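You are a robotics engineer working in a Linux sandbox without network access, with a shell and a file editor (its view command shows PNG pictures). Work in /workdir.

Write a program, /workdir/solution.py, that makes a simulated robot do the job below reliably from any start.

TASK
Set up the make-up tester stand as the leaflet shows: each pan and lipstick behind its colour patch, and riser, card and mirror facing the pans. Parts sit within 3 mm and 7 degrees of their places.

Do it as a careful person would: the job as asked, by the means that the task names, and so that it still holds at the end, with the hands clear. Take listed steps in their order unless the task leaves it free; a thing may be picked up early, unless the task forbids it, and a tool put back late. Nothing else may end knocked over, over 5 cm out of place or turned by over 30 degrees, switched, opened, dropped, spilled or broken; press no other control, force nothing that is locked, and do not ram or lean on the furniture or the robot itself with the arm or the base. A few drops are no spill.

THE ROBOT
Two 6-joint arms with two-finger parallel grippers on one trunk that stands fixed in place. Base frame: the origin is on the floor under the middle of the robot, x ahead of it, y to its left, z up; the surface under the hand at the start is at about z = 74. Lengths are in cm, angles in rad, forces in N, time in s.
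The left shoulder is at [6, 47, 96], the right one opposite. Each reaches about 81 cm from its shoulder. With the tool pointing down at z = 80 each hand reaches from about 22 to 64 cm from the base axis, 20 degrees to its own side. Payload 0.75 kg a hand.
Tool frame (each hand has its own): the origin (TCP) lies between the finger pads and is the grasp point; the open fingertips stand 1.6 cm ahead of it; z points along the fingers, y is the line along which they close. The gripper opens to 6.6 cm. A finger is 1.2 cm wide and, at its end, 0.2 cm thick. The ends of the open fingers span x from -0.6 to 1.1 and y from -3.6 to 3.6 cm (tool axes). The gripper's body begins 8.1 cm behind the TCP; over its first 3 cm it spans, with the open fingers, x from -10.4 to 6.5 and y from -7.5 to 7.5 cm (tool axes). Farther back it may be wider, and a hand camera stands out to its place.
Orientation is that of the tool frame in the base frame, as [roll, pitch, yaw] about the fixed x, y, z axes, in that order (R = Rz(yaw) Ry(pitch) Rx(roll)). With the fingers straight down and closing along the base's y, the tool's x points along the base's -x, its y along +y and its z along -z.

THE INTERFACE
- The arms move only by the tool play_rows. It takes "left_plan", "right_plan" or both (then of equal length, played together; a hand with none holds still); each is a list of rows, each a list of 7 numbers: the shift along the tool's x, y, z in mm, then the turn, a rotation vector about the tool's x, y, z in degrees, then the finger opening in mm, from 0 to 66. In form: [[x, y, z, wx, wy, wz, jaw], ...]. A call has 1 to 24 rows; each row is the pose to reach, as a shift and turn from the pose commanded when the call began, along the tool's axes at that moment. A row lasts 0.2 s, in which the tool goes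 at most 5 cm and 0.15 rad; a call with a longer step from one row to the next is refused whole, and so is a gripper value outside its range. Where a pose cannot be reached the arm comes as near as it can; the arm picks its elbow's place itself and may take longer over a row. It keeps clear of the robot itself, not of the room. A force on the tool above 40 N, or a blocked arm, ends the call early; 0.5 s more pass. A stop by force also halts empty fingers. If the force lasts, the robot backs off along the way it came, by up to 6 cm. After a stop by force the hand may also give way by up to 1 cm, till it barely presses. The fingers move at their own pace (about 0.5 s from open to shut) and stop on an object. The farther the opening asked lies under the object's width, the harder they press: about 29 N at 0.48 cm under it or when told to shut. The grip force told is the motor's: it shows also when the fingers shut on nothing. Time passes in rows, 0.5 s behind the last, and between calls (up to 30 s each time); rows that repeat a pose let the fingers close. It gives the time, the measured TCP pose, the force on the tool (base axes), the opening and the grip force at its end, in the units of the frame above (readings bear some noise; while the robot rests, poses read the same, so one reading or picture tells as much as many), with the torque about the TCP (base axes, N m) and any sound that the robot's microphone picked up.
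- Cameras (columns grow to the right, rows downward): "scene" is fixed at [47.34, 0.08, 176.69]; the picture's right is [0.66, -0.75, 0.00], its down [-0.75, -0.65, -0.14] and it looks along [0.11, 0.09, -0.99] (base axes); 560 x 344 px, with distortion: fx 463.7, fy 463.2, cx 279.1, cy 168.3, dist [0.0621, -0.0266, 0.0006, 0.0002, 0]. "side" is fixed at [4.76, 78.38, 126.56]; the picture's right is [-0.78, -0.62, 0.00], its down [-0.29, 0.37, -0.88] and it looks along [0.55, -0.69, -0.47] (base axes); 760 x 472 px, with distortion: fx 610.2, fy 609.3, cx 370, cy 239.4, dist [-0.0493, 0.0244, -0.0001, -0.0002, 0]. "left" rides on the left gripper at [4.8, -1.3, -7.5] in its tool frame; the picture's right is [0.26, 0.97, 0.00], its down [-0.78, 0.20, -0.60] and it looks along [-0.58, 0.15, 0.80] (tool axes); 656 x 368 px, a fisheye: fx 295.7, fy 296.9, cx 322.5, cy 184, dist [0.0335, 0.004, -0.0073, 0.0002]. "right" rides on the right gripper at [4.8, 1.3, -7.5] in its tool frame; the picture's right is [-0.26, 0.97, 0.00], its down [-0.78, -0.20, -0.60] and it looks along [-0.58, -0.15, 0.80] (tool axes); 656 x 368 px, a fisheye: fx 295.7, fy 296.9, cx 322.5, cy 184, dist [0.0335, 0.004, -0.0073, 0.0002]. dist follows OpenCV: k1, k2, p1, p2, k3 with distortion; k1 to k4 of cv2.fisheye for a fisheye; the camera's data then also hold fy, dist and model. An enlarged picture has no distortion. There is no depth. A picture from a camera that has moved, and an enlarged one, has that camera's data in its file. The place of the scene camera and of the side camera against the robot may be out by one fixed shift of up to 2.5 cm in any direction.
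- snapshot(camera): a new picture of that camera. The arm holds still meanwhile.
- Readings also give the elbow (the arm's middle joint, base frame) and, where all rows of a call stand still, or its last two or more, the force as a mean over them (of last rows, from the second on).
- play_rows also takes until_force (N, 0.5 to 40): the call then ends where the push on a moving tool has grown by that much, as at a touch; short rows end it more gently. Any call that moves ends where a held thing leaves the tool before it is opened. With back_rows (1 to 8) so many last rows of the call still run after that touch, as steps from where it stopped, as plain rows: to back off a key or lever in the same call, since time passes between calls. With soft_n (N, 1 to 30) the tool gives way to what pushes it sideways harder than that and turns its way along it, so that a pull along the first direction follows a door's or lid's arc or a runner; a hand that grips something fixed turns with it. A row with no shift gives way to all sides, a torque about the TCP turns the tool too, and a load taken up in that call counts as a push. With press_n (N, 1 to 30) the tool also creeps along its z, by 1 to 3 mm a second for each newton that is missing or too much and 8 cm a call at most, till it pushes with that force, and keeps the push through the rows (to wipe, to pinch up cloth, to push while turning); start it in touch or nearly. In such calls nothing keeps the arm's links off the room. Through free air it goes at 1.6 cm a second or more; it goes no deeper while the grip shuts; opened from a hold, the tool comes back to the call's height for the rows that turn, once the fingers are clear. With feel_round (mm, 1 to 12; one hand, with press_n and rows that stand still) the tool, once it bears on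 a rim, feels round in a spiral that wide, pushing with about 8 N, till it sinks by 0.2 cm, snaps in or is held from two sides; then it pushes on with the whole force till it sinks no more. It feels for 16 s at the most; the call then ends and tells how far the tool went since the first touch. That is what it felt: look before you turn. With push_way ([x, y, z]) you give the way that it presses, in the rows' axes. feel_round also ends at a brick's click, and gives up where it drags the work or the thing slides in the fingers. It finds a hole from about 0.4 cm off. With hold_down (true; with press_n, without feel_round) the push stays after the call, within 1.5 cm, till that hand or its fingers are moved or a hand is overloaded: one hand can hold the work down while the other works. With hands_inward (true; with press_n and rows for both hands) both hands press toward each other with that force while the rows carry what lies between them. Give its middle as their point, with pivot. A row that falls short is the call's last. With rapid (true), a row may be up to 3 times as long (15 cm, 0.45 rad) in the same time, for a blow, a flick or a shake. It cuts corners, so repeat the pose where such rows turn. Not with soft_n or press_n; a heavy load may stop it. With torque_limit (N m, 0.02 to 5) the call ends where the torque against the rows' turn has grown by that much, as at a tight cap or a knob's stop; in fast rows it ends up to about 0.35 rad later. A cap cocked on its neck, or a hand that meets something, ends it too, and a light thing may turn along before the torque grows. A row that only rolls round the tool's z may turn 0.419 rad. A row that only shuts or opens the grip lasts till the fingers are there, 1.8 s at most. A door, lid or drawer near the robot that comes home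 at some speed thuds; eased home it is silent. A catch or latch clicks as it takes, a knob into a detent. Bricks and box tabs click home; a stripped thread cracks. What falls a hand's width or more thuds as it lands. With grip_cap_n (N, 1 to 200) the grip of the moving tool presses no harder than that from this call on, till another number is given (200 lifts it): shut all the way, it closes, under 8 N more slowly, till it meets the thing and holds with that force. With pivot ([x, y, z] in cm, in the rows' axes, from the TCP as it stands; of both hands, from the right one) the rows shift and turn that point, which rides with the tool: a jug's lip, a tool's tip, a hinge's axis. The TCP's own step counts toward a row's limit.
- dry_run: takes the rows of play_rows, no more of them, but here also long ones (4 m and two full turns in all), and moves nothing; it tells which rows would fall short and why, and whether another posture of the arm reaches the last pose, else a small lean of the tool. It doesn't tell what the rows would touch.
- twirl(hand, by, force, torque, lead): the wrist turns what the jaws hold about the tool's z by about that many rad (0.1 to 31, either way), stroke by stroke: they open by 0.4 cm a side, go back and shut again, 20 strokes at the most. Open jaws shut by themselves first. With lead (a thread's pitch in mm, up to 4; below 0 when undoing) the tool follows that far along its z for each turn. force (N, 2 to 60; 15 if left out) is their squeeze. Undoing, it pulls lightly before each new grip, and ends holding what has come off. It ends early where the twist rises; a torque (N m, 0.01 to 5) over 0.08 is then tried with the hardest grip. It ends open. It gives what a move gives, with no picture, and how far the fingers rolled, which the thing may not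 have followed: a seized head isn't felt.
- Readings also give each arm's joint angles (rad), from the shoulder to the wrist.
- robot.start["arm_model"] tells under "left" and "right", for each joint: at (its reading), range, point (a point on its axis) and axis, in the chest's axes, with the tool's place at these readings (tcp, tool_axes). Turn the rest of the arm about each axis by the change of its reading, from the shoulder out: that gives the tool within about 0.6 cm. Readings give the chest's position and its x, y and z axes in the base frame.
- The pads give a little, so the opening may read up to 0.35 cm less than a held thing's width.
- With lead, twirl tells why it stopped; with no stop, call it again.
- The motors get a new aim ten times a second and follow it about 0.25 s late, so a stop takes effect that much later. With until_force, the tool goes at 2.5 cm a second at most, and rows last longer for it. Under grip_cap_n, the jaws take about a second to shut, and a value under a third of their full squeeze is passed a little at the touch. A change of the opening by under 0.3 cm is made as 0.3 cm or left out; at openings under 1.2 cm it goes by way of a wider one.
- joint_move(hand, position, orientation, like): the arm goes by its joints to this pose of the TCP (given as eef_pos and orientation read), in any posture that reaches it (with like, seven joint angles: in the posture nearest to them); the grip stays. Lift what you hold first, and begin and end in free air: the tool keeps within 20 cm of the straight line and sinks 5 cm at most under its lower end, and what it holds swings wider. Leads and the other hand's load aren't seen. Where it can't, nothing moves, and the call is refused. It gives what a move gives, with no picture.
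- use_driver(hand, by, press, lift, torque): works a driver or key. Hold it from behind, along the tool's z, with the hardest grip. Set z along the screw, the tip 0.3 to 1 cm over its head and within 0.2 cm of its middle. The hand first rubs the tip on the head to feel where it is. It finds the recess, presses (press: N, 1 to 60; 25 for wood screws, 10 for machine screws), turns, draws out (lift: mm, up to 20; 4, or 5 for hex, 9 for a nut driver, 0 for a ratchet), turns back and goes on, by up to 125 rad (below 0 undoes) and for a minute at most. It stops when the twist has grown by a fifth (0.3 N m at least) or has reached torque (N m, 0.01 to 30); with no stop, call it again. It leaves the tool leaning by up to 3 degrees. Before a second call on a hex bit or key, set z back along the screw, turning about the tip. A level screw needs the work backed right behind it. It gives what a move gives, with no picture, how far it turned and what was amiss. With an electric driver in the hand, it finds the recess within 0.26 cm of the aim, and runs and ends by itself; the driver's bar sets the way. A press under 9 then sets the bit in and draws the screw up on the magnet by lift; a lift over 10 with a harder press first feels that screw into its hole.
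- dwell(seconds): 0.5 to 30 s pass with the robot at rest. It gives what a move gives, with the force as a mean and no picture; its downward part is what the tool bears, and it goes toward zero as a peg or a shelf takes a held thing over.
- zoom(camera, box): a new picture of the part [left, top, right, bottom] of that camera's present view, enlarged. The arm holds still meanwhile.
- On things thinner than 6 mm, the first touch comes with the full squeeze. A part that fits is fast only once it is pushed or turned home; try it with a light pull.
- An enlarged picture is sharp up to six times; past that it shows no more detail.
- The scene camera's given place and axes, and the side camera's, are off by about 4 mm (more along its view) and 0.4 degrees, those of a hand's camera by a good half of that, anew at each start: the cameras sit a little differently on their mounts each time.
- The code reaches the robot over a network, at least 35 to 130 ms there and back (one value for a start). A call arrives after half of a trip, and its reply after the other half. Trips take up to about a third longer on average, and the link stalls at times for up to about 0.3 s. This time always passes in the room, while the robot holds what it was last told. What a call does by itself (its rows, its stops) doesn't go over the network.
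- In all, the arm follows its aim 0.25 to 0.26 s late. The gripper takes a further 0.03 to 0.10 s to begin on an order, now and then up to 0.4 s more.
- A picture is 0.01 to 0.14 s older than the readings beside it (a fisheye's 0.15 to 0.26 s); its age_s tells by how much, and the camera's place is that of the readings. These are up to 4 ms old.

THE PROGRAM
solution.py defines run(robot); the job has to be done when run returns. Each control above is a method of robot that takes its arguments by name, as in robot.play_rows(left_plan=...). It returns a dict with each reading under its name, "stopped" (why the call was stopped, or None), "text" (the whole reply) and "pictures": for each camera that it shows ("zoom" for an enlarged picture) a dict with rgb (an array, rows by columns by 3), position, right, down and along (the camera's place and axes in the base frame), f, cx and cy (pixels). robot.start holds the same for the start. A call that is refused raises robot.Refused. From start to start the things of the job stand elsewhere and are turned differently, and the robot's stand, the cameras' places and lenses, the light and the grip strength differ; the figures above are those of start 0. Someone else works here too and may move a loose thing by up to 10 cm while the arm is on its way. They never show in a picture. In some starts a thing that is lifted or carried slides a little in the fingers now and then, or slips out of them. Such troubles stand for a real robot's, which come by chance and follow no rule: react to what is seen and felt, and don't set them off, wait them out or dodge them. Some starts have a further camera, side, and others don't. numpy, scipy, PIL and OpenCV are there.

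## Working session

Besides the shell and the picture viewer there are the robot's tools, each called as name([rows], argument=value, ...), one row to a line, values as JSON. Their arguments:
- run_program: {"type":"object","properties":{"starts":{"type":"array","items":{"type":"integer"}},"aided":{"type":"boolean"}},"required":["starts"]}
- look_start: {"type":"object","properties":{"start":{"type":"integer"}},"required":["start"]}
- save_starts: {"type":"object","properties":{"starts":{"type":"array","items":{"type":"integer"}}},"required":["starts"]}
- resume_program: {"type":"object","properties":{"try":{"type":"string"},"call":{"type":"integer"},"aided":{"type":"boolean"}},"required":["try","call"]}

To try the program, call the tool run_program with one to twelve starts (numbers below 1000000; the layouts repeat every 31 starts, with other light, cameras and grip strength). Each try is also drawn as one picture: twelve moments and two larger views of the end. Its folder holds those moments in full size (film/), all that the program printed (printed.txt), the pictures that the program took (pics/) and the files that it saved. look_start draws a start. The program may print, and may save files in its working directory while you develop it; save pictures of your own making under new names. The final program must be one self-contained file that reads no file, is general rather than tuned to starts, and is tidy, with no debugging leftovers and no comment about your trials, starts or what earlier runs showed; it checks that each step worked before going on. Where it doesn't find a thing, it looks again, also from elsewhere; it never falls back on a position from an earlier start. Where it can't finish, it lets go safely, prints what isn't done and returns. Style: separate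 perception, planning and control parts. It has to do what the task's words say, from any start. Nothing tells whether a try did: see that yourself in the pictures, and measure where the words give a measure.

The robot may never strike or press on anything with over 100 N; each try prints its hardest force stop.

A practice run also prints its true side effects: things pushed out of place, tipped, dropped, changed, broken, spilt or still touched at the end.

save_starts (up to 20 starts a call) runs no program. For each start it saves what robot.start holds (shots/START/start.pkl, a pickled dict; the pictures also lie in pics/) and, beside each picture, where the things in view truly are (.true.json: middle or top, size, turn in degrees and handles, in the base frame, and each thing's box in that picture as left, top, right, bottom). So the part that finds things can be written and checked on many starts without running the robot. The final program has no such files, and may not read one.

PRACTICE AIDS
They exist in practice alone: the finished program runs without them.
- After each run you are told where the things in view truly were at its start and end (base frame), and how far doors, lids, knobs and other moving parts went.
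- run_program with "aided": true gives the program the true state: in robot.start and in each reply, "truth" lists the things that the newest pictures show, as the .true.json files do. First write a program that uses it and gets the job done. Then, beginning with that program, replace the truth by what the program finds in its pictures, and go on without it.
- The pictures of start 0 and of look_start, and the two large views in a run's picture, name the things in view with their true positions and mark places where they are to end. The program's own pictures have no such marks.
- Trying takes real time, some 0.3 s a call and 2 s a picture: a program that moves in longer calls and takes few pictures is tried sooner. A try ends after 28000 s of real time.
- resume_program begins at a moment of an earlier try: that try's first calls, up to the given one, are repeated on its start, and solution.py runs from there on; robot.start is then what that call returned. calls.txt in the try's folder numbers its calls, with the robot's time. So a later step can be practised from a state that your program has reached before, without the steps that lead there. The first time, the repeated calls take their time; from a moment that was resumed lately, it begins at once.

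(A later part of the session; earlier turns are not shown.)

run_program(starts=[144,145,146,147,148,149,150,151,152,153,154,155])

```text
start 144: the program ran to its end; ended at 1323 s after 512 calls; force stops 0; side effects: none; picture: runs/042_start144/film.png
truly, at the start (base frame, cm): white tester base middle [55.7, 20.3, 76.1], turned -90.0 degrees; black lipstick riser middle [41.2, 25.1, 75.4], turned -110.0 degrees; blue eyeshadow pan middle [44.7, 36.7, 74.7], turned -83.0 degrees; grey eyeshadow pan middle [43.0, 43.0, 74.7], turned 35.0 degrees; brown eyeshadow pan middle [49.4, 36.2, 74.7], turned -76.0 degrees; pink eyeshadow pan middle [48.9, 42.6, 74.7], turned -167.0 degrees; orange eyeshadow pan middle [54.6, 38.5, 74.7], turned -88.0 degrees; green eyeshadow pan middle [54.6, 46.2, 74.7], turned -77.0 degrees; gold eyeshadow pan middle [62.3, 36.6, 74.7], turned -99.0 degrees; purple eyeshadow pan middle [60.0, 46.7, 74.7], turned -108.0 degrees; orange tester lipstick middle [39.7, 8.1, 77.7], turned -117.0 degrees; purple tester lipstick middle [52.1, -2.5, 77.7], turned -101.0 degrees; red tester lipstick middle [38.7, 2.8, 77.7], turned -86.0 degrees; pink tester lipstick middle [48.4, -3.1, 77.7], turned -86.0 degrees; big blusher brush middle [58.7, 3.3, 80.9], turned -98.0 degrees; slim eyeshadow brush middle [58.1, -1.2, 80.7], turned -98.0 degrees
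truly, at the end (base frame, cm): white tester base middle [55.7, 20.3, 76.1], turned -90.0 degrees; black lipstick riser middle [59.2, 23.9, 77.0], turned -90.0 degrees; blue eyeshadow pan middle [54.7, 21.9, 75.8], turned 180.0 degrees; grey eyeshadow pan middle [50.1, 29.9, 75.8], turned 90.0 degrees; brown eyeshadow pan middle [50.1, 17.8, 75.8], turned 180.0 degrees; pink eyeshadow pan middle [54.6, 29.8, 75.8], turned 1.0 degrees; orange eyeshadow pan middle [50.1, 21.8, 75.8], turned -180.0 degrees; green eyeshadow pan middle [54.6, 17.9, 75.8], turned -90.0 degrees; gold eyeshadow pan middle [50.1, 25.9, 75.8], turned 180.0 degrees; purple eyeshadow pan middle [54.6, 25.8, 75.8], turned 90.0 degrees; orange tester lipstick middle [59.3, 21.9, 80.6], turned 0.0 degrees; purple tester lipstick middle [59.2, 17.9, 80.6], turned -90.0 degrees; red tester lipstick middle [59.3, 29.8, 80.6], turned -90.0 degrees; pink tester lipstick middle [59.3, 25.9, 80.6], turned 0.0 degrees; big blusher brush middle [50.9, 13.5, 82.1], turned -144.0 degrees; slim eyeshadow brush middle [53.5, 10.0, 81.9], turned -55.0 degrees
512 calls 2878s cpu 532 {'zoom': 447, 'nzoom': 187, 'play_rows': 889, 'nplay_rows': 325} Trouble: the card has slid in the fingers. | All parts are in place.

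start 145: the program ran to its end; ended at 1188 s after 521 calls; force stops 0; side effects: none; picture: runs/042_start145/film.png
truly, at the start (base frame, cm): white tester base middle [53.8, 12.5, 76.1], turned -95.0 degrees; black lipstick riser middle [39.5, 13.1, 75.4], turned -92.0 degrees; blue eyeshadow pan middle [44.4, 29.5, 74.7], turned -86.0 degrees; grey eyeshadow pan middle [39.3, 28.3, 74.7], turned -100.0 degrees; brown eyeshadow pan middle [49.0, 29.6, 74.7], turned -86.0 degrees; pink eyeshadow pan middle [44.5, 36.2, 74.7], turned -86.0 degrees; orange eyeshadow pan middle [57.9, 32.1, 74.7], turned -176.0 degrees; green eyeshadow pan middle [51.9, 35.9, 74.7], turned -64.0 degrees; gold eyeshadow pan middle [63.0, 28.5, 74.7], turned -96.0 degrees; purple eyeshadow pan middle [60.5, 41.5, 74.7], turned -80.0 degrees; orange tester lipstick middle [40.3, -0.7, 77.7], turned 48.0 degrees; purple tester lipstick middle [41.9, -7.7, 77.7], turned -59.0 degrees; red tester lipstick middle [46.6, -6.3, 77.7], turned -77.0 degrees; pink tester lipstick middle [50.5, -12.4, 77.7], turned -65.0 degrees; big blusher brush middle [58.9, -6.1, 80.9], turned -98.0 degrees; slim eyeshadow brush middle [58.3, -10.6, 80.7], turned -98.0 degrees
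truly, at the end (base frame, cm): white tester base middle [53.8, 12.5, 76.1], turned -95.0 degrees; black lipstick riser middle [57.6, 15.7, 77.0], turned -95.0 degrees; blue eyeshadow pan middle [52.9, 14.1, 75.8], turned 175.0 degrees; grey eyeshadow pan middle [49.1, 22.5, 75.8], turned 86.0 degrees; brown eyeshadow pan middle [48.1, 10.4, 75.8], turned -95.0 degrees; pink eyeshadow pan middle [53.5, 22.1, 75.8], turned -94.0 degrees; orange eyeshadow pan middle [48.3, 14.5, 75.8], turned 85.0 degrees; green eyeshadow pan middle [52.5, 10.1, 75.8], turned 175.0 degrees; gold eyeshadow pan middle [48.7, 18.5, 75.8], turned 175.0 degrees; purple eyeshadow pan middle [53.2, 18.1, 75.8], turned -94.0 degrees; orange tester lipstick middle [57.4, 13.7, 80.6], turned 85.0 degrees; purple tester lipstick middle [57.1, 9.7, 80.6], turned -5.0 degrees; red tester lipstick middle [58.1, 21.7, 80.6], turned -5.0 degrees; pink tester lipstick middle [57.7, 17.8, 80.6], turned 85.0 degrees; big blusher brush middle [48.5, 6.1, 82.1], turned -74.0 degrees; slim eyeshadow brush middle [50.8, 2.4, 81.9], turned -75.0 degrees
521 calls 2567s cpu 402 {'zoom': 383, 'nzoom': 181, 'play_rows': 892, 'nplay_rows': 340} All parts are in place.

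start 146: the program ran to its end; ended at 1240 s after 539 calls; force stops 0; side effects: none; picture: runs/042_start146/film.png
truly, at the start (base frame, cm): white tester base middle [57.0, 13.8, 76.1], turned -90.0 degrees; black lipstick riser middle [41.4, 10.3, 75.4], turned -79.0 degrees; blue eyeshadow pan middle [42.4, 30.9, 74.7], turned -94.0 degrees; grey eyeshadow pan middle [41.6, 41.2, 74.7], turned -103.0 degrees; brown eyeshadow pan middle [42.5, 25.7, 74.7], turned -43.0 degrees; pink eyeshadow pan middle [48.8, 29.8, 74.7], turned -84.0 degrees; orange eyeshadow pan middle [57.4, 29.3, 74.7], turned -99.0 degrees; green eyeshadow pan middle [57.3, 38.9, 74.7], turned -66.0 degrees; gold eyeshadow pan middle [62.0, 30.0, 74.7], turned -92.0 degrees; purple eyeshadow pan middle [67.0, 42.1, 74.7], turned -64.0 degrees; orange tester lipstick middle [40.9, -7.4, 77.7], turned 6.0 degrees; purple tester lipstick middle [50.9, -16.5, 77.7], turned 7.0 degrees; red tester lipstick middle [45.9, -7.6, 77.7], turned -95.0 degrees; pink tester lipstick middle [41.6, -3.2, 77.7], turned -76.0 degrees; big blusher brush middle [58.6, -9.0, 80.9], turned -103.0 degrees; slim eyeshadow brush middle [57.6, -13.4, 80.7], turned -103.0 degrees
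truly, at the end (base frame, cm): white tester base middle [56.8, 13.8, 76.1], turned -89.0 degrees; black lipstick riser middle [60.3, 17.4, 77.0], turned -89.0 degrees; blue eyeshadow pan middle [55.7, 15.3, 75.8], turned -89.0 degrees; grey eyeshadow pan middle [51.1, 23.3, 75.8], turned -89.0 degrees; brown eyeshadow pan middle [51.3, 11.2, 75.8], turned 91.0 degrees; pink eyeshadow pan middle [55.6, 23.4, 75.8], turned -179.0 degrees; orange eyeshadow pan middle [51.2, 15.3, 75.8], turned -179.0 degrees; green eyeshadow pan middle [55.8, 11.3, 75.8], turned -89.0 degrees; gold eyeshadow pan middle [51.2, 19.3, 75.8], turned -180.0 degrees; purple eyeshadow pan middle [55.7, 19.3, 75.8], turned -179.0 degrees; orange tester lipstick middle [60.4, 15.4, 80.6], turned 91.0 degrees; purple tester lipstick middle [60.4, 11.4, 80.6], turned 1.0 degrees; red tester lipstick middle [60.3, 23.4, 80.6], turned 1.0 degrees; pink tester lipstick middle [60.3, 19.3, 80.6], turned 1.0 degrees; big blusher brush middle [52.2, 7.0, 82.1], turned -70.0 degrees; slim eyeshadow brush middle [54.8, 3.5, 81.9], turned -52.0 degrees
539 calls 2529s cpu 370 {'zoom': 349, 'nzoom': 177, 'play_rows': 922, 'nplay_rows': 362} Trouble: the fingers missed the card. | All parts are in place.

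start 147: the program ran to its end; ended at 1205 s after 529 calls; force stops 0; side effects: none; picture: runs/042_start147/film.png
truly, at the start (base frame, cm): white tester base middle [55.8, 13.8, 76.1], turned -94.0 degrees; black lipstick riser middle [42.4, 10.4, 75.4], turned -88.0 degrees; blue eyeshadow pan middle [40.5, 24.5, 74.7], turned -98.0 degrees; grey eyeshadow pan middle [38.9, 32.5, 74.7], turned -77.0 degrees; brown eyeshadow pan middle [50.9, 31.8, 74.7], turned -85.0 degrees; pink eyeshadow pan middle [42.7, 41.0, 74.7], turned -88.0 degrees; orange eyeshadow pan middle [55.8, 30.8, 74.7], turned -60.0 degrees; green eyeshadow pan middle [47.0, 38.4, 74.7], turned -90.0 degrees; gold eyeshadow pan middle [62.9, 33.4, 74.7], turned -111.0 degrees; purple eyeshadow pan middle [53.5, 36.6, 74.7], turned -80.0 degrees; orange tester lipstick middle [41.9, -5.9, 77.7], turned -81.0 degrees; purple tester lipstick middle [41.9, -16.4, 77.7], turned -77.0 degrees; red tester lipstick middle [47.6, -5.6, 77.7], turned -94.0 degrees; pink tester lipstick middle [48.9, -11.6, 77.7], turned 137.0 degrees; big blusher brush middle [56.8, -3.1, 80.9], turned -84.0 degrees; slim eyeshadow brush middle [57.2, -7.6, 80.7], turned -84.0 degrees
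truly, at the end (base frame, cm): white tester base middle [55.8, 13.8, 76.1], turned -94.0 degrees; black lipstick riser middle [59.5, 17.0, 77.0], turned -94.0 degrees; blue eyeshadow pan middle [54.8, 15.4, 75.8], turned -93.0 degrees; grey eyeshadow pan middle [50.8, 23.6, 75.8], turned 87.0 degrees; brown eyeshadow pan middle [50.1, 11.6, 75.8], turned -93.0 degrees; pink eyeshadow pan middle [55.3, 23.4, 75.8], turned 86.0 degrees; orange eyeshadow pan middle [50.4, 15.6, 75.8], turned 177.0 degrees; green eyeshadow pan middle [54.6, 11.3, 75.8], turned 177.0 degrees; gold eyeshadow pan middle [50.6, 19.6, 75.8], turned 176.0 degrees; purple eyeshadow pan middle [55.1, 19.3, 75.8], turned 177.0 degrees; orange tester lipstick middle [59.4, 15.0, 80.6], turned -4.0 degrees; purple tester lipstick middle [59.2, 11.0, 80.6], turned 176.0 degrees; red tester lipstick middle [59.9, 23.0, 80.6], turned -94.0 degrees; pink tester lipstick middle [59.7, 19.0, 80.6], turned -94.0 degrees; big blusher brush middle [50.6, 7.3, 82.1], turned -75.0 degrees; slim eyeshadow brush middle [53.0, 3.6, 81.9], turned -94.0 degrees
529 calls 2539s cpu 384 {'zoom': 374, 'nzoom': 178, 'play_rows': 897, 'nplay_rows': 351} Trouble: the card has slid in the fingers. | All parts are in place.

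start 148: the program ran to its end; ended at 1262 s after 549 calls; force stops 0; side effects: none; picture: runs/042_start148/film.png
truly, at the start (base frame, cm): white tester base middle [53.6, 15.8, 76.1], turned -91.0 degrees; black lipstick riser middle [40.1, 8.1, 75.4], turned -87.0 degrees; blue eyeshadow pan middle [40.9, 22.4, 74.7], turned -63.0 degrees; grey eyeshadow pan middle [43.4, 45.3, 74.7], turned 143.0 degrees; brown eyeshadow pan middle [40.1, 31.3, 74.7], turned -101.0 degrees; pink eyeshadow pan middle [43.3, 39.8, 74.7], turned -116.0 degrees; orange eyeshadow pan middle [52.2, 32.6, 74.7], turned -17.0 degrees; green eyeshadow pan middle [50.5, 42.0, 74.7], turned -69.0 degrees; gold eyeshadow pan middle [58.9, 33.3, 74.7], turned -100.0 degrees; purple eyeshadow pan middle [64.5, 42.4, 74.7], turned -60.0 degrees; orange tester lipstick middle [44.6, -6.0, 77.7], turned -65.0 degrees; purple tester lipstick middle [40.5, -10.2, 77.7], turned -86.0 degrees; red tester lipstick middle [47.0, -1.4, 77.7], turned -107.0 degrees; pink tester lipstick middle [46.7, -13.7, 77.7], turned -94.0 degrees; big blusher brush middle [56.5, -4.6, 80.9], turned -102.0 degrees; slim eyeshadow brush middle [55.5, -9.0, 80.7], turned -102.0 degrees
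truly, at the end (base frame, cm): white tester base middle [53.6, 15.8, 76.1], turned -91.0 degrees; black lipstick riser middle [57.1, 19.3, 77.0], turned -90.0 degrees; blue eyeshadow pan middle [52.5, 17.3, 75.8], turned 180.0 degrees; grey eyeshadow pan middle [48.1, 25.3, 75.8], turned -180.0 degrees; brown eyeshadow pan middle [48.0, 13.3, 75.8], turned 179.0 degrees; pink eyeshadow pan middle [52.6, 25.3, 75.8], turned -90.0 degrees; orange eyeshadow pan middle [48.0, 17.3, 75.8], turned -91.0 degrees; green eyeshadow pan middle [52.4, 13.3, 75.8], turned -1.0 degrees; gold eyeshadow pan middle [48.1, 21.3, 75.8], turned -1.0 degrees; purple eyeshadow pan middle [52.5, 21.3, 75.8], turned 180.0 degrees; orange tester lipstick middle [57.2, 17.3, 80.6], turned 90.0 degrees; purple tester lipstick middle [57.1, 13.3, 80.6], turned 89.0 degrees; red tester lipstick middle [57.2, 25.3, 80.6], turned -91.0 degrees; pink tester lipstick middle [57.2, 21.3, 80.6], turned 90.0 degrees; big blusher brush middle [48.7, 9.0, 82.1], turned -37.0 degrees; slim eyeshadow brush middle [51.5, 5.5, 81.9], turned -72.0 degrees
549 calls 2590s cpu 378 {'zoom': 358, 'nzoom': 179, 'play_rows': 982, 'nplay_rows': 370} Trouble: the riser is not where it was. | All parts are in place.

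start 149: the program ran to its end; ended at 1511 s after 618 calls; force stops 0; side effects: none; picture: runs/042_start149/film.png
truly, at the start (base frame, cm): white tester base middle [49.5, 12.3, 76.1], turned 92.0 degrees; black lipstick riser middle [36.9, 9.1, 75.4], turned -90.0 degrees; blue eyeshadow pan middle [36.4, 26.3, 74.7], turned -84.0 degrees; grey eyeshadow pan middle [34.8, 35.8, 74.7], turned 114.0 degrees; brown eyeshadow pan middle [44.3, 30.5, 74.7], turned -63.0 degrees; pink eyeshadow pan middle [54.6, 43.6, 74.7], turned -108.0 degrees; orange eyeshadow pan middle [50.1, 32.7, 74.7], turned 43.0 degrees; green eyeshadow pan middle [44.5, 42.1, 74.7], turned -73.0 degrees; gold eyeshadow pan middle [56.9, 31.1, 74.7], turned -104.0 degrees; purple eyeshadow pan middle [63.6, 39.2, 74.7], turned -74.0 degrees; orange tester lipstick middle [37.5, -6.1, 77.7], turned -87.0 degrees; purple tester lipstick middle [47.6, -4.4, 77.7], turned -89.0 degrees; red tester lipstick middle [43.5, -4.4, 77.7], turned -81.0 degrees; pink tester lipstick middle [38.0, -14.1, 77.7], turned -56.0 degrees; big blusher brush middle [51.5, -9.4, 80.9], turned -91.0 degrees; slim eyeshadow brush middle [51.4, -13.9, 80.7], turned -91.0 degrees
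truly, at the end (base frame, cm): white tester base middle [49.5, 12.3, 76.1], turned 92.0 degrees; black lipstick riser middle [46.1, 8.7, 77.0], turned 92.0 degrees; blue eyeshadow pan middle [50.7, 10.8, 75.8], turned 92.0 degrees; grey eyeshadow pan middle [55.3, 3.0, 75.8], turned -178.0 degrees; brown eyeshadow pan middle [55.0, 15.0, 75.8], turned -88.0 degrees; pink eyeshadow pan middle [50.9, 2.9, 75.8], turned 92.0 degrees; orange eyeshadow pan middle [55.2, 11.0, 75.8], turned -88.0 degrees; green eyeshadow pan middle [50.5, 14.8, 75.8], turned 92.0 degrees; gold eyeshadow pan middle [55.3, 7.0, 75.8], turned -88.0 degrees; purple eyeshadow pan middle [50.7, 6.9, 75.8], turned -88.0 degrees; orange tester lipstick middle [46.1, 10.7, 80.6], turned -179.0 degrees; purple tester lipstick middle [45.9, 14.7, 80.6], turned -179.0 degrees; red tester lipstick middle [46.3, 2.8, 80.6], turned 2.0 degrees; pink tester lipstick middle [46.2, 6.7, 80.6], turned 92.0 degrees; big blusher brush middle [54.1, 19.2, 82.1], turned -139.0 degrees; slim eyeshadow brush middle [51.4, 22.7, 81.9], turned 20.0 degrees
618 calls 2943s cpu 524 {'zoom': 430, 'nzoom': 203, 'play_rows': 1040, 'nplay_rows': 415} All parts are in place.

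start 150: the program ran to its end; ended at 1160 s after 513 calls; force stops 0; side effects: none; picture: runs/042_start150/film.png
truly, at the start (base frame, cm): white tester base middle [50.2, 20.5, 76.1], turned -92.0 degrees; black lipstick riser middle [35.6, 13.8, 75.4], turned -81.0 degrees; blue eyeshadow pan middle [33.5, 38.4, 74.7], turned -87.0 degrees; grey eyeshadow pan middle [36.9, 32.4, 74.7], turned -90.0 degrees; brown eyeshadow pan middle [40.9, 39.3, 74.7], turned -85.0 degrees; pink eyeshadow pan middle [41.0, 45.8, 74.7], turned -7.0 degrees; orange eyeshadow pan middle [47.9, 38.3, 74.7], turned -107.0 degrees; green eyeshadow pan middle [50.0, 44.8, 74.7], turned -71.0 degrees; gold eyeshadow pan middle [56.7, 36.1, 74.7], turned -98.0 degrees; purple eyeshadow pan middle [57.1, 42.5, 74.7], turned -74.0 degrees; orange tester lipstick middle [37.3, 2.3, 77.7], turned -77.0 degrees; purple tester lipstick middle [44.6, -12.9, 77.7], turned -156.0 degrees; red tester lipstick middle [46.3, -1.0, 77.7], turned -114.0 degrees; pink tester lipstick middle [55.1, 2.8, 77.7], turned -99.0 degrees; big blusher brush middle [52.0, -4.1, 80.9], turned -93.0 degrees; slim eyeshadow brush middle [51.7, -8.6, 80.7], turned -93.0 degrees
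truly, at the end (base frame, cm): white tester base middle [50.2, 20.5, 76.1], turned -92.0 degrees; black lipstick riser middle [53.8, 23.9, 77.0], turned -92.0 degrees; blue eyeshadow pan middle [49.1, 22.0, 75.8], turned 88.0 degrees; grey eyeshadow pan middle [44.9, 30.2, 75.8], turned 88.0 degrees; brown eyeshadow pan middle [44.5, 18.2, 75.8], turned -92.0 degrees; pink eyeshadow pan middle [49.5, 30.0, 75.8], turned -2.0 degrees; orange eyeshadow pan middle [44.6, 22.2, 75.8], turned 88.0 degrees; green eyeshadow pan middle [49.0, 18.0, 75.8], turned 178.0 degrees; gold eyeshadow pan middle [44.8, 26.2, 75.8], turned -2.0 degrees; purple eyeshadow pan middle [49.3, 26.0, 75.8], turned 178.0 degrees; orange tester lipstick middle [53.8, 21.9, 80.6], turned -92.0 degrees; purple tester lipstick middle [53.7, 17.9, 80.6], turned -92.0 degrees; red tester lipstick middle [54.1, 29.8, 80.6], turned -92.0 degrees; pink tester lipstick middle [53.9, 25.9, 80.6], turned -92.0 degrees; big blusher brush middle [45.1, 13.8, 82.1], turned -127.0 degrees; slim eyeshadow brush middle [47.7, 10.3, 81.9], turned -38.0 degrees
513 calls 2379s cpu 339 {'zoom': 353, 'nzoom': 174, 'play_rows': 856, 'nplay_rows': 339} Trouble: the brown pan is not turned as it was. | Trouble: the mirror has slid in the fingers. | All parts are in place.

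start 151: the program ran to its end; ended at 1173 s after 540 calls; force stops 0; side effects: none; picture: runs/042_start151/film.png
truly, at the start (base frame, cm): white tester base middle [49.3, 19.5, 76.1], turned -88.0 degrees; black lipstick riser middle [37.1, 24.6, 75.4], turned -91.0 degrees; blue eyeshadow pan middle [35.7, 35.8, 74.7], turned -97.0 degrees; grey eyeshadow pan middle [36.2, 43.9, 74.7], turned 29.0 degrees; brown eyeshadow pan middle [45.7, 35.6, 74.7], turned -75.0 degrees; pink eyeshadow pan middle [50.5, 47.7, 74.7], turned -83.0 degrees; orange eyeshadow pan middle [51.5, 35.4, 74.7], turned -90.0 degrees; green eyeshadow pan middle [44.1, 42.6, 74.7], turned -94.0 degrees; gold eyeshadow pan middle [56.5, 35.6, 74.7], turned -128.0 degrees; purple eyeshadow pan middle [55.8, 46.4, 74.7], turned -96.0 degrees; orange tester lipstick middle [48.0, 3.0, 77.7], turned -112.0 degrees; purple tester lipstick middle [38.6, -12.7, 77.7], turned 17.0 degrees; red tester lipstick middle [36.4, 8.8, 77.7], turned 16.0 degrees; pink tester lipstick middle [37.6, 4.7, 77.7], turned -76.0 degrees; big blusher brush middle [52.2, -2.7, 80.9], turned -101.0 degrees; slim eyeshadow brush middle [51.3, -7.1, 80.7], turned -101.0 degrees
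truly, at the end (base frame, cm): white tester base middle [49.3, 19.5, 76.1], turned -88.0 degrees; black lipstick riser middle [52.8, 23.1, 77.0], turned -88.0 degrees; blue eyeshadow pan middle [48.2, 21.0, 75.8], turned -88.0 degrees; grey eyeshadow pan middle [43.4, 28.8, 75.8], turned 2.0 degrees; brown eyeshadow pan middle [43.9, 16.8, 75.8], turned 92.0 degrees; pink eyeshadow pan middle [47.9, 29.0, 75.8], turned -88.0 degrees; orange eyeshadow pan middle [43.7, 20.8, 75.8], turned 2.0 degrees; green eyeshadow pan middle [48.3, 16.9, 75.8], turned -178.0 degrees; gold eyeshadow pan middle [43.6, 24.8, 75.8], turned -177.0 degrees; purple eyeshadow pan middle [48.1, 25.0, 75.8], turned -88.0 degrees; orange tester lipstick middle [52.9, 21.1, 80.6], turned 2.0 degrees; purple tester lipstick middle [53.0, 17.1, 80.6], turned 91.0 degrees; red tester lipstick middle [52.6, 29.1, 80.6], turned 1.0 degrees; pink tester lipstick middle [52.7, 25.1, 80.6], turned 3.0 degrees; big blusher brush middle [44.8, 12.5, 82.1], turned -72.0 degrees; slim eyeshadow brush middle [47.5, 9.1, 81.9], turned -52.0 degrees
540 calls 2538s cpu 379 {'zoom': 377, 'nzoom': 186, 'play_rows': 884, 'nplay_rows': 354} Trouble: the green pan is not turned as it was. | All parts are in place.

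start 152: the program ran to its end; ended at 1127 s after 491 calls; force stops 0; side effects: none; picture: runs/042_start152/film.png
truly, at the start (base frame, cm): white tester base middle [55.3, 12.1, 76.1], turned -94.0 degrees; black lipstick riser middle [41.3, 14.8, 75.4], turned -82.0 degrees; blue eyeshadow pan middle [39.5, 28.1, 74.7], turned -109.0 degrees; grey eyeshadow pan middle [41.9, 37.0, 74.7], turned -144.0 degrees; brown eyeshadow pan middle [45.9, 28.6, 74.7], turned -90.0 degrees; pink eyeshadow pan middle [49.1, 41.0, 74.7], turned -76.0 degrees; orange eyeshadow pan middle [54.6, 29.3, 74.7], turned 31.0 degrees; green eyeshadow pan middle [56.1, 42.3, 74.7], turned -71.0 degrees; gold eyeshadow pan middle [55.6, 35.2, 74.7], turned -106.0 degrees; purple eyeshadow pan middle [62.0, 27.8, 74.7], turned -101.0 degrees; orange tester lipstick middle [41.2, 3.7, 77.7], turned -79.0 degrees; purple tester lipstick middle [44.8, -4.5, 77.7], turned -62.0 degrees; red tester lipstick middle [56.1, -3.9, 77.7], turned 40.0 degrees; pink tester lipstick middle [48.4, -14.5, 77.7], turned -54.0 degrees; big blusher brush middle [55.8, -10.5, 80.9], turned -77.0 degrees; slim eyeshadow brush middle [56.8, -14.9, 80.7], turned -77.0 degrees
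truly, at the end (base frame, cm): white tester base middle [55.3, 12.1, 76.1], turned -94.0 degrees; black lipstick riser middle [59.1, 15.3, 77.0], turned -95.0 degrees; blue eyeshadow pan middle [54.3, 13.6, 75.8], turned 86.0 degrees; grey eyeshadow pan middle [50.5, 22.0, 75.8], turned -94.0 degrees; brown eyeshadow pan middle [49.5, 10.0, 75.8], turned -4.0 degrees; pink eyeshadow pan middle [54.9, 21.6, 75.8], turned 86.0 degrees; orange eyeshadow pan middle [49.8, 14.0, 75.8], turned -93.0 degrees; green eyeshadow pan middle [54.0, 9.7, 75.8], turned -94.0 degrees; gold eyeshadow pan middle [50.1, 18.0, 75.8], turned 86.0 degrees; purple eyeshadow pan middle [54.6, 17.6, 75.8], turned 176.0 degrees; orange tester lipstick middle [58.9, 13.3, 80.6], turned -94.0 degrees; purple tester lipstick middle [58.6, 9.3, 80.6], turned -5.0 degrees; red tester lipstick middle [59.5, 21.3, 80.6], turned 86.0 degrees; pink tester lipstick middle [59.2, 17.3, 80.6], turned -5.0 degrees; big blusher brush middle [50.0, 5.6, 82.1], turned -40.0 degrees; slim eyeshadow brush middle [52.4, 1.9, 81.9], turned -40.0 degrees
491 calls 2419s cpu 366 {'zoom': 341, 'nzoom': 171, 'play_rows': 823, 'nplay_rows': 320} All parts are in place.

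start 153: the program ran to its end; ended at 1145 s after 527 calls; force stops 0; side effects: none; picture: runs/042_start153/film.png
truly, at the start (base frame, cm): white tester base middle [56.2, 14.2, 76.1], turned -91.0 degrees; black lipstick riser middle [40.4, 16.9, 75.4], turned -80.0 degrees; blue eyeshadow pan middle [42.0, 33.0, 74.7], turned -47.0 degrees; grey eyeshadow pan middle [39.9, 38.7, 74.7], turned -71.0 degrees; brown eyeshadow pan middle [48.2, 29.7, 74.7], turned -65.0 degrees; pink eyeshadow pan middle [44.7, 39.4, 74.7], turned -84.0 degrees; orange eyeshadow pan middle [54.6, 30.9, 74.7], turned -102.0 degrees; green eyeshadow pan middle [55.7, 43.6, 74.7], turned 152.0 degrees; gold eyeshadow pan middle [54.5, 35.8, 74.7], turned -74.0 degrees; purple eyeshadow pan middle [59.7, 35.1, 74.7], turned -74.0 degrees; orange tester lipstick middle [42.3, -7.3, 77.7], turned -88.0 degrees; purple tester lipstick middle [40.2, -12.1, 77.7], turned -88.0 degrees; red tester lipstick middle [39.3, -1.1, 77.7], turned -69.0 degrees; pink tester lipstick middle [38.1, -7.9, 77.7], turned -79.0 degrees; big blusher brush middle [54.8, -4.0, 80.9], turned -75.0 degrees; slim eyeshadow brush middle [55.9, -8.3, 80.7], turned -75.0 degrees
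truly, at the end (base frame, cm): white tester base middle [56.1, 14.3, 76.1], turned -91.0 degrees; black lipstick riser middle [59.7, 17.7, 77.0], turned -91.0 degrees; blue eyeshadow pan middle [55.0, 15.8, 75.8], turned 179.0 degrees; grey eyeshadow pan middle [50.7, 23.9, 75.8], turned 88.0 degrees; brown eyeshadow pan middle [50.4, 12.0, 75.8], turned 179.0 degrees; pink eyeshadow pan middle [55.2, 23.8, 75.8], turned 179.0 degrees; orange eyeshadow pan middle [50.5, 15.9, 75.8], turned -91.0 degrees; green eyeshadow pan middle [55.0, 11.9, 75.8], turned 179.0 degrees; gold eyeshadow pan middle [50.6, 19.9, 75.8], turned -91.0 degrees; purple eyeshadow pan middle [55.1, 19.9, 75.8], turned 179.0 degrees; orange tester lipstick middle [59.7, 15.7, 80.6], turned -2.0 degrees; purple tester lipstick middle [59.6, 11.7, 80.6], turned -1.0 degrees; red tester lipstick middle [59.9, 23.7, 80.6], turned -2.0 degrees; pink tester lipstick middle [59.8, 19.7, 80.6], turned 0.0 degrees; big blusher brush middle [51.2, 7.6, 82.1], turned -109.0 degrees; slim eyeshadow brush middle [53.7, 4.3, 81.9], turned -90.0 degrees
527 calls 2416s cpu 352 {'zoom': 352, 'nzoom': 177, 'play_rows': 872, 'nplay_rows': 350} Trouble: the green pan is not where it was. | All parts are in place.

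start 154: the program ran to its end; ended at 1285 s after 596 calls; force stops 0; side effects: none; picture: runs/042_start154/film.png
truly, at the start (base frame, cm): white tester base middle [54.3, 11.0, 76.1], turned -89.0 degrees; black lipstick riser middle [39.9, 9.0, 75.4], turned 92.0 degrees; blue eyeshadow pan middle [39.1, 32.1, 74.7], turned -101.0 degrees; grey eyeshadow pan middle [43.2, 40.1, 74.7], turned -96.0 degrees; brown eyeshadow pan middle [49.4, 32.4, 74.7], turned -116.0 degrees; pink eyeshadow pan middle [58.0, 43.9, 74.7], turned -89.0 degrees; orange eyeshadow pan middle [44.7, 27.0, 74.7], turned -84.0 degrees; green eyeshadow pan middle [53.3, 42.2, 74.7], turned -98.0 degrees; gold eyeshadow pan middle [58.1, 28.9, 74.7], turned -166.0 degrees; purple eyeshadow pan middle [58.8, 35.1, 74.7], turned -93.0 degrees; orange tester lipstick middle [41.4, -7.0, 77.7], turned -87.0 degrees; purple tester lipstick middle [38.7, -11.4, 77.7], turned -85.0 degrees; red tester lipstick middle [47.5, -4.7, 77.7], turned -110.0 degrees; pink tester lipstick middle [48.8, -12.6, 77.7], turned -73.0 degrees; big blusher brush middle [56.6, -6.6, 80.9], turned -96.0 degrees; slim eyeshadow brush middle [56.2, -11.1, 80.7], turned -96.0 degrees
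truly, at the end (base frame, cm): white tester base middle [54.2, 11.0, 76.1], turned -89.0 degrees; black lipstick riser middle [57.7, 14.6, 77.0], turned -89.0 degrees; blue eyeshadow pan middle [53.1, 12.5, 75.8], turned 91.0 degrees; grey eyeshadow pan middle [48.5, 20.5, 75.8], turned -89.0 degrees; brown eyeshadow pan middle [48.6, 8.4, 75.8], turned -179.0 degrees; pink eyeshadow pan middle [53.0, 20.5, 75.8], turned -179.0 degrees; orange eyeshadow pan middle [48.6, 12.4, 75.8], turned 91.0 degrees; green eyeshadow pan middle [53.1, 8.5, 75.8], turned -89.0 degrees; gold eyeshadow pan middle [48.6, 16.5, 75.8], turned 91.0 degrees; purple eyeshadow pan middle [53.0, 16.5, 75.8], turned -179.0 degrees; orange tester lipstick middle [57.7, 12.6, 80.6], turned 1.0 degrees; purple tester lipstick middle [57.8, 8.6, 80.6], turned 91.0 degrees; red tester lipstick middle [57.6, 20.6, 80.6], turned -89.0 degrees; pink tester lipstick middle [57.7, 16.6, 80.6], turned 91.0 degrees; big blusher brush middle [49.5, 4.2, 82.1], turned -35.0 degrees; slim eyeshadow brush middle [52.1, 0.7, 81.9], turned -90.0 degrees
596 calls 2601s cpu 379 {'zoom': 383, 'nzoom': 192, 'play_rows': 990, 'nplay_rows': 404} Trouble: the riser slipped out of the fingers. | All parts are in place.

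start 155: the program ran to its end; ended at 1185 s after 521 calls; force stops 0; side effects: none; picture: runs/042_start155/film.png
truly, at the start (base frame, cm): white tester base middle [54.0, 14.5, 76.1], turned -94.0 degrees; black lipstick riser middle [39.1, 9.7, 75.4], turned -94.0 degrees; blue eyeshadow pan middle [39.6, 33.1, 74.7], turned -70.0 degrees; grey eyeshadow pan middle [40.9, 28.2, 74.7], turned -74.0 degrees; brown eyeshadow pan middle [48.6, 30.9, 74.7], turned -81.0 degrees; pink eyeshadow pan middle [41.9, 39.3, 74.7], turned -69.0 degrees; orange eyeshadow pan middle [55.6, 31.0, 74.7], turned 11.0 degrees; green eyeshadow pan middle [55.1, 38.6, 74.7], turned 54.0 degrees; gold eyeshadow pan middle [61.3, 30.5, 74.7], turned 174.0 degrees; purple eyeshadow pan middle [65.0, 41.7, 74.7], turned -102.0 degrees; orange tester lipstick middle [38.9, -7.2, 77.7], turned -117.0 degrees; purple tester lipstick middle [39.6, -1.2, 77.7], turned -62.0 degrees; red tester lipstick middle [42.9, -7.1, 77.7], turned -68.0 degrees; pink tester lipstick middle [47.6, -10.5, 77.7], turned -108.0 degrees; big blusher brush middle [54.4, -10.2, 80.9], turned -71.0 degrees; slim eyeshadow brush middle [55.8, -14.5, 80.7], turned -71.0 degrees
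truly, at the end (base frame, cm): white tester base middle [54.0, 14.5, 76.1], turned -94.0 degrees; black lipstick riser middle [57.7, 17.8, 77.0], turned -94.0 degrees; blue eyeshadow pan middle [53.0, 16.1, 75.8], turned 86.0 degrees; grey eyeshadow pan middle [49.1, 24.3, 75.8], turned -94.0 degrees; brown eyeshadow pan middle [48.2, 12.4, 75.8], turned 86.0 degrees; pink eyeshadow pan middle [53.6, 24.1, 75.8], turned 86.0 degrees; orange eyeshadow pan middle [48.5, 16.4, 75.8], turned -94.0 degrees; green eyeshadow pan middle [52.7, 12.0, 75.8], turned 86.0 degrees; gold eyeshadow pan middle [48.7, 20.4, 75.8], turned 86.0 degrees; purple eyeshadow pan middle [53.3, 20.1, 75.8], turned 176.0 degrees; orange tester lipstick middle [57.6, 15.8, 80.6], turned -94.0 degrees; purple tester lipstick middle [57.3, 11.8, 80.6], turned -4.0 degrees; red tester lipstick middle [58.1, 23.8, 80.6], turned -4.0 degrees; pink tester lipstick middle [57.9, 19.8, 80.6], turned 86.0 degrees; big blusher brush middle [48.7, 8.0, 82.1], turned -23.0 degrees; slim eyeshadow brush middle [51.0, 4.3, 81.9], turned -40.0 degrees
521 calls 2507s cpu 368 {'zoom': 358, 'nzoom': 179, 'play_rows': 919, 'nplay_rows': 342} Trouble: the card is not where it was. | All parts are in place.
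```

```bash
cd /workdir && ls && cat build.py && wc -l src/*.py && grep "left card\|left mirror" runs/042_*/log.txt | head -40
```

```text
build.py
pics
runs
shots
solution.py
src
start0
tmp
import glob,sys
src=''.join(open(f).read() for f in sorted(glob.glob('/workdir/src/p*.py')))
if len(sys.argv)>1: src=''.join(l for l in src.splitlines(True) if not l.rstrip().endswith('# dev'))
open(sys.argv[1] if len(sys.argv)>1 else '/workdir/tmp/sol.py','w').write(src.rstrip()+'\n')
    43 src/p00_head.py
   222 src/p10_geometry.py
   114 src/p20_parts.py
   291 src/p25_things.py
   367 src/p30_vision.py
   173 src/p35_survey.py
   163 src/p38_look.py
    69 src/p40_kinematics.py
    89 src/p45_calibration.py
   337 src/p50_planning.py
   151 src/p60_control.py
   436 src/p70_job.py
  2455 total
runs/042_start144/log.txt:   left card [0.07 0.07 0.04] [-0.4 -0.3 -0.2] 0.95 0.98 / 0.95 0.98
runs/042_start144/log.txt:   left mirror [ 0.05 -0.01 -0.05] [ 0.3 -0.7  0.1] 0.67 0.95 / 0.68 0.95
runs/042_start144/log.txt:   left card [0.11 0.11 0.01] [-0.1 -0.7 -0.4] 0.81 0.88 / 0.81 0.88
runs/042_start144/log.txt:   left mirror [-0.01  0.05  0.03] [ 0.6  0.1 -0.3] 0.69 0.94 / 0.69 0.94
runs/042_start145/log.txt:   left card [0.02 0.15 0.05] [ 3.9 -0.1 -0.2] 0.93 0.92 / 0.93 0.93
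runs/042_start145/log.txt:   left mirror [-0.08 -0.02  0.01] [-0.2  0.7 -0.7] 0.88 0.92 / 0.88 0.92
runs/042_start145/log.txt:   left card [0.05 0.1  0.06] [ 3.8 -0.5 -0.3] 0.74 0.82 / 0.74 0.82
runs/042_start145/log.txt:   left mirror [-0.02  0.04  0.02] [ 0.6  0.1 -1.9] 0.68 0.90 / 0.67 0.90
runs/042_start146/log.txt:   left card [0.03 0.13 0.04] [ 3.9 -0.2 -0.2] 0.96 0.90 / 0.96 0.91
runs/042_start146/log.txt:   left mirror [ 0.07  0.01 -0.04] [ 0.1 -1.  -0.5] 0.74 0.92 / 0.75 0.92
runs/042_start146/log.txt:   left card [ 0.05  0.09 -0.01] [ 3.6 -0.4 -0.2] 0.80 0.79 / 0.80 0.80
runs/042_start146/log.txt:   left mirror [-0.03  0.04 -0.  ] [0.2 0.3 0. ] 0.72 0.88 / 0.72 0.88
runs/042_start147/log.txt:   left card [0.06 0.03 0.06] [ 3.1 -0.3 -0.3] 0.92 0.92 / 0.92 0.92
runs/042_start147/log.txt:   left mirror [ 0.04  0.01 -0.03] [ 0.4 -0.8  0.5] 0.63 0.91 / 0.65 0.91
runs/042_start147/log.txt:   left card [0.05 0.08 0.06] [ 3.7 -0.5 -0.3] 0.70 0.74 / 0.70 0.74
runs/042_start147/log.txt:   left mirror [0.   0.03 0.04] [ 0.6  0.1 -0.1] 0.64 0.87 / 0.64 0.87
runs/042_start148/log.txt:   left card [ 0.04  0.12 -0.01] [ 0.  -0.5  0.1] 0.96 0.96 / 0.96 0.96
runs/042_start148/log.txt:   left mirror [ 0.1  -0.02 -0.03] [ 0.1 -1.2 -0.2] 0.66 0.94 / 0.65 0.94
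runs/042_start148/log.txt:   left card [ 0.05  0.09 -0.01] [-0.3 -0.3  0.1] 0.86 0.84 / 0.85 0.85
runs/042_start148/log.txt:   left mirror [-0.01  0.03  0.02] [0.3 0.2 0.1] 0.68 0.87 / 0.68 0.87
runs/042_start149/log.txt:   left card [-0.06  0.1   0.09] [ 0.7 -0.2  0.2] 0.78 0.88 / 0.78 0.88
runs/042_start149/log.txt:   left mirror [0.03 0.13 0.04] [ 1.  -0.6  0.2] 0.95 0.83 / 0.94 0.83
runs/042_start149/log.txt:   left card [-0.05 -0.03  0.11] [-0.3 -0.1  0. ] 0.74 0.87 / 0.75 0.87
runs/042_start149/log.txt:   left mirror [-0.01 -0.   -0.15] [ 0.7  0.  -0.5] 0.74 0.77 / 0.74 0.76
runs/042_start150/log.txt:   left card [0.05 0.07 0.  ] [-0.5 -0.5 -0.4] 0.92 0.90 / 0.92 0.90
runs/042_start150/log.txt:   left mirror [-0.    0.05 -0.06] [-0.3 -4.9  0.8] 0.58 0.93 / 0.45 0.87
runs/042_start150/log.txt:   left card [0.03 0.05 0.02] [-0.4 -0.   0.3] 0.73 0.88 / 0.73 0.88
runs/042_start150/log.txt:   left mirror [0.03 0.05 0.05] [ 0.4 -2.3 -0.2] 0.70 0.87 / 0.70 0.87
runs/042_start151/log.txt:   left card [0.01 0.14 0.01] [-0.1 -0.1  0.3] 0.98 0.93 / 0.97 0.95
runs/042_start151/log.txt:   left mirror [ 0.11 -0.06 -0.06] [-0.5 -2.3  0.5] 0.55 0.87 / 0.58 0.88
runs/042_start151/log.txt:   left card [0.05 0.1  0.02] [ 0.1 -0.5 -0. ] 0.82 0.79 / 0.82 0.80
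runs/042_start151/log.txt:   left mirror [-0.04  0.01  0.02] [ 0.4  0.2 -0.2] 0.69 0.88 / 0.69 0.88
runs/042_start152/log.txt:   left card [0.01 0.18 0.08] [ 3.6 -0.1  0. ] 0.93 0.81 / 0.88 0.78
runs/042_start152/log.txt:   left mirror [ 0.01  0.04 -0.03] [ 0.5 -0.2  0.4] 0.60 0.91 / 0.60 0.91
runs/042_start152/log.txt:   left card [0.05 0.09 0.04] [ 3.8 -0.5 -0.3] 0.72 0.79 / 0.71 0.79
runs/042_start152/log.txt:   left mirror [-0.01  0.05  0.01] [ 0.5 -0.1 -1. ] 0.63 0.86 / 0.62 0.86
runs/042_start153/log.txt:   left card [-0.04  0.17  0.07] [ 3.8 -0.4  0. ] 0.96 0.91 / 0.95 0.90
runs/042_start153/log.txt:   left mirror [ 0.04  0.03 -0.03] [ 0.4 -0.7 -0.2] 0.67 0.90 / 0.68 0.90
runs/042_start153/log.txt:   left card [0.01 0.1  0.01] [ 3.6 -0.2 -0. ] 0.82 0.75 / 0.82 0.75
runs/042_start153/log.txt:   left mirror [-0.02  0.05  0.02] [ 0.4  0.1 -0.4] 0.70 0.88 / 0.70 0.88
```

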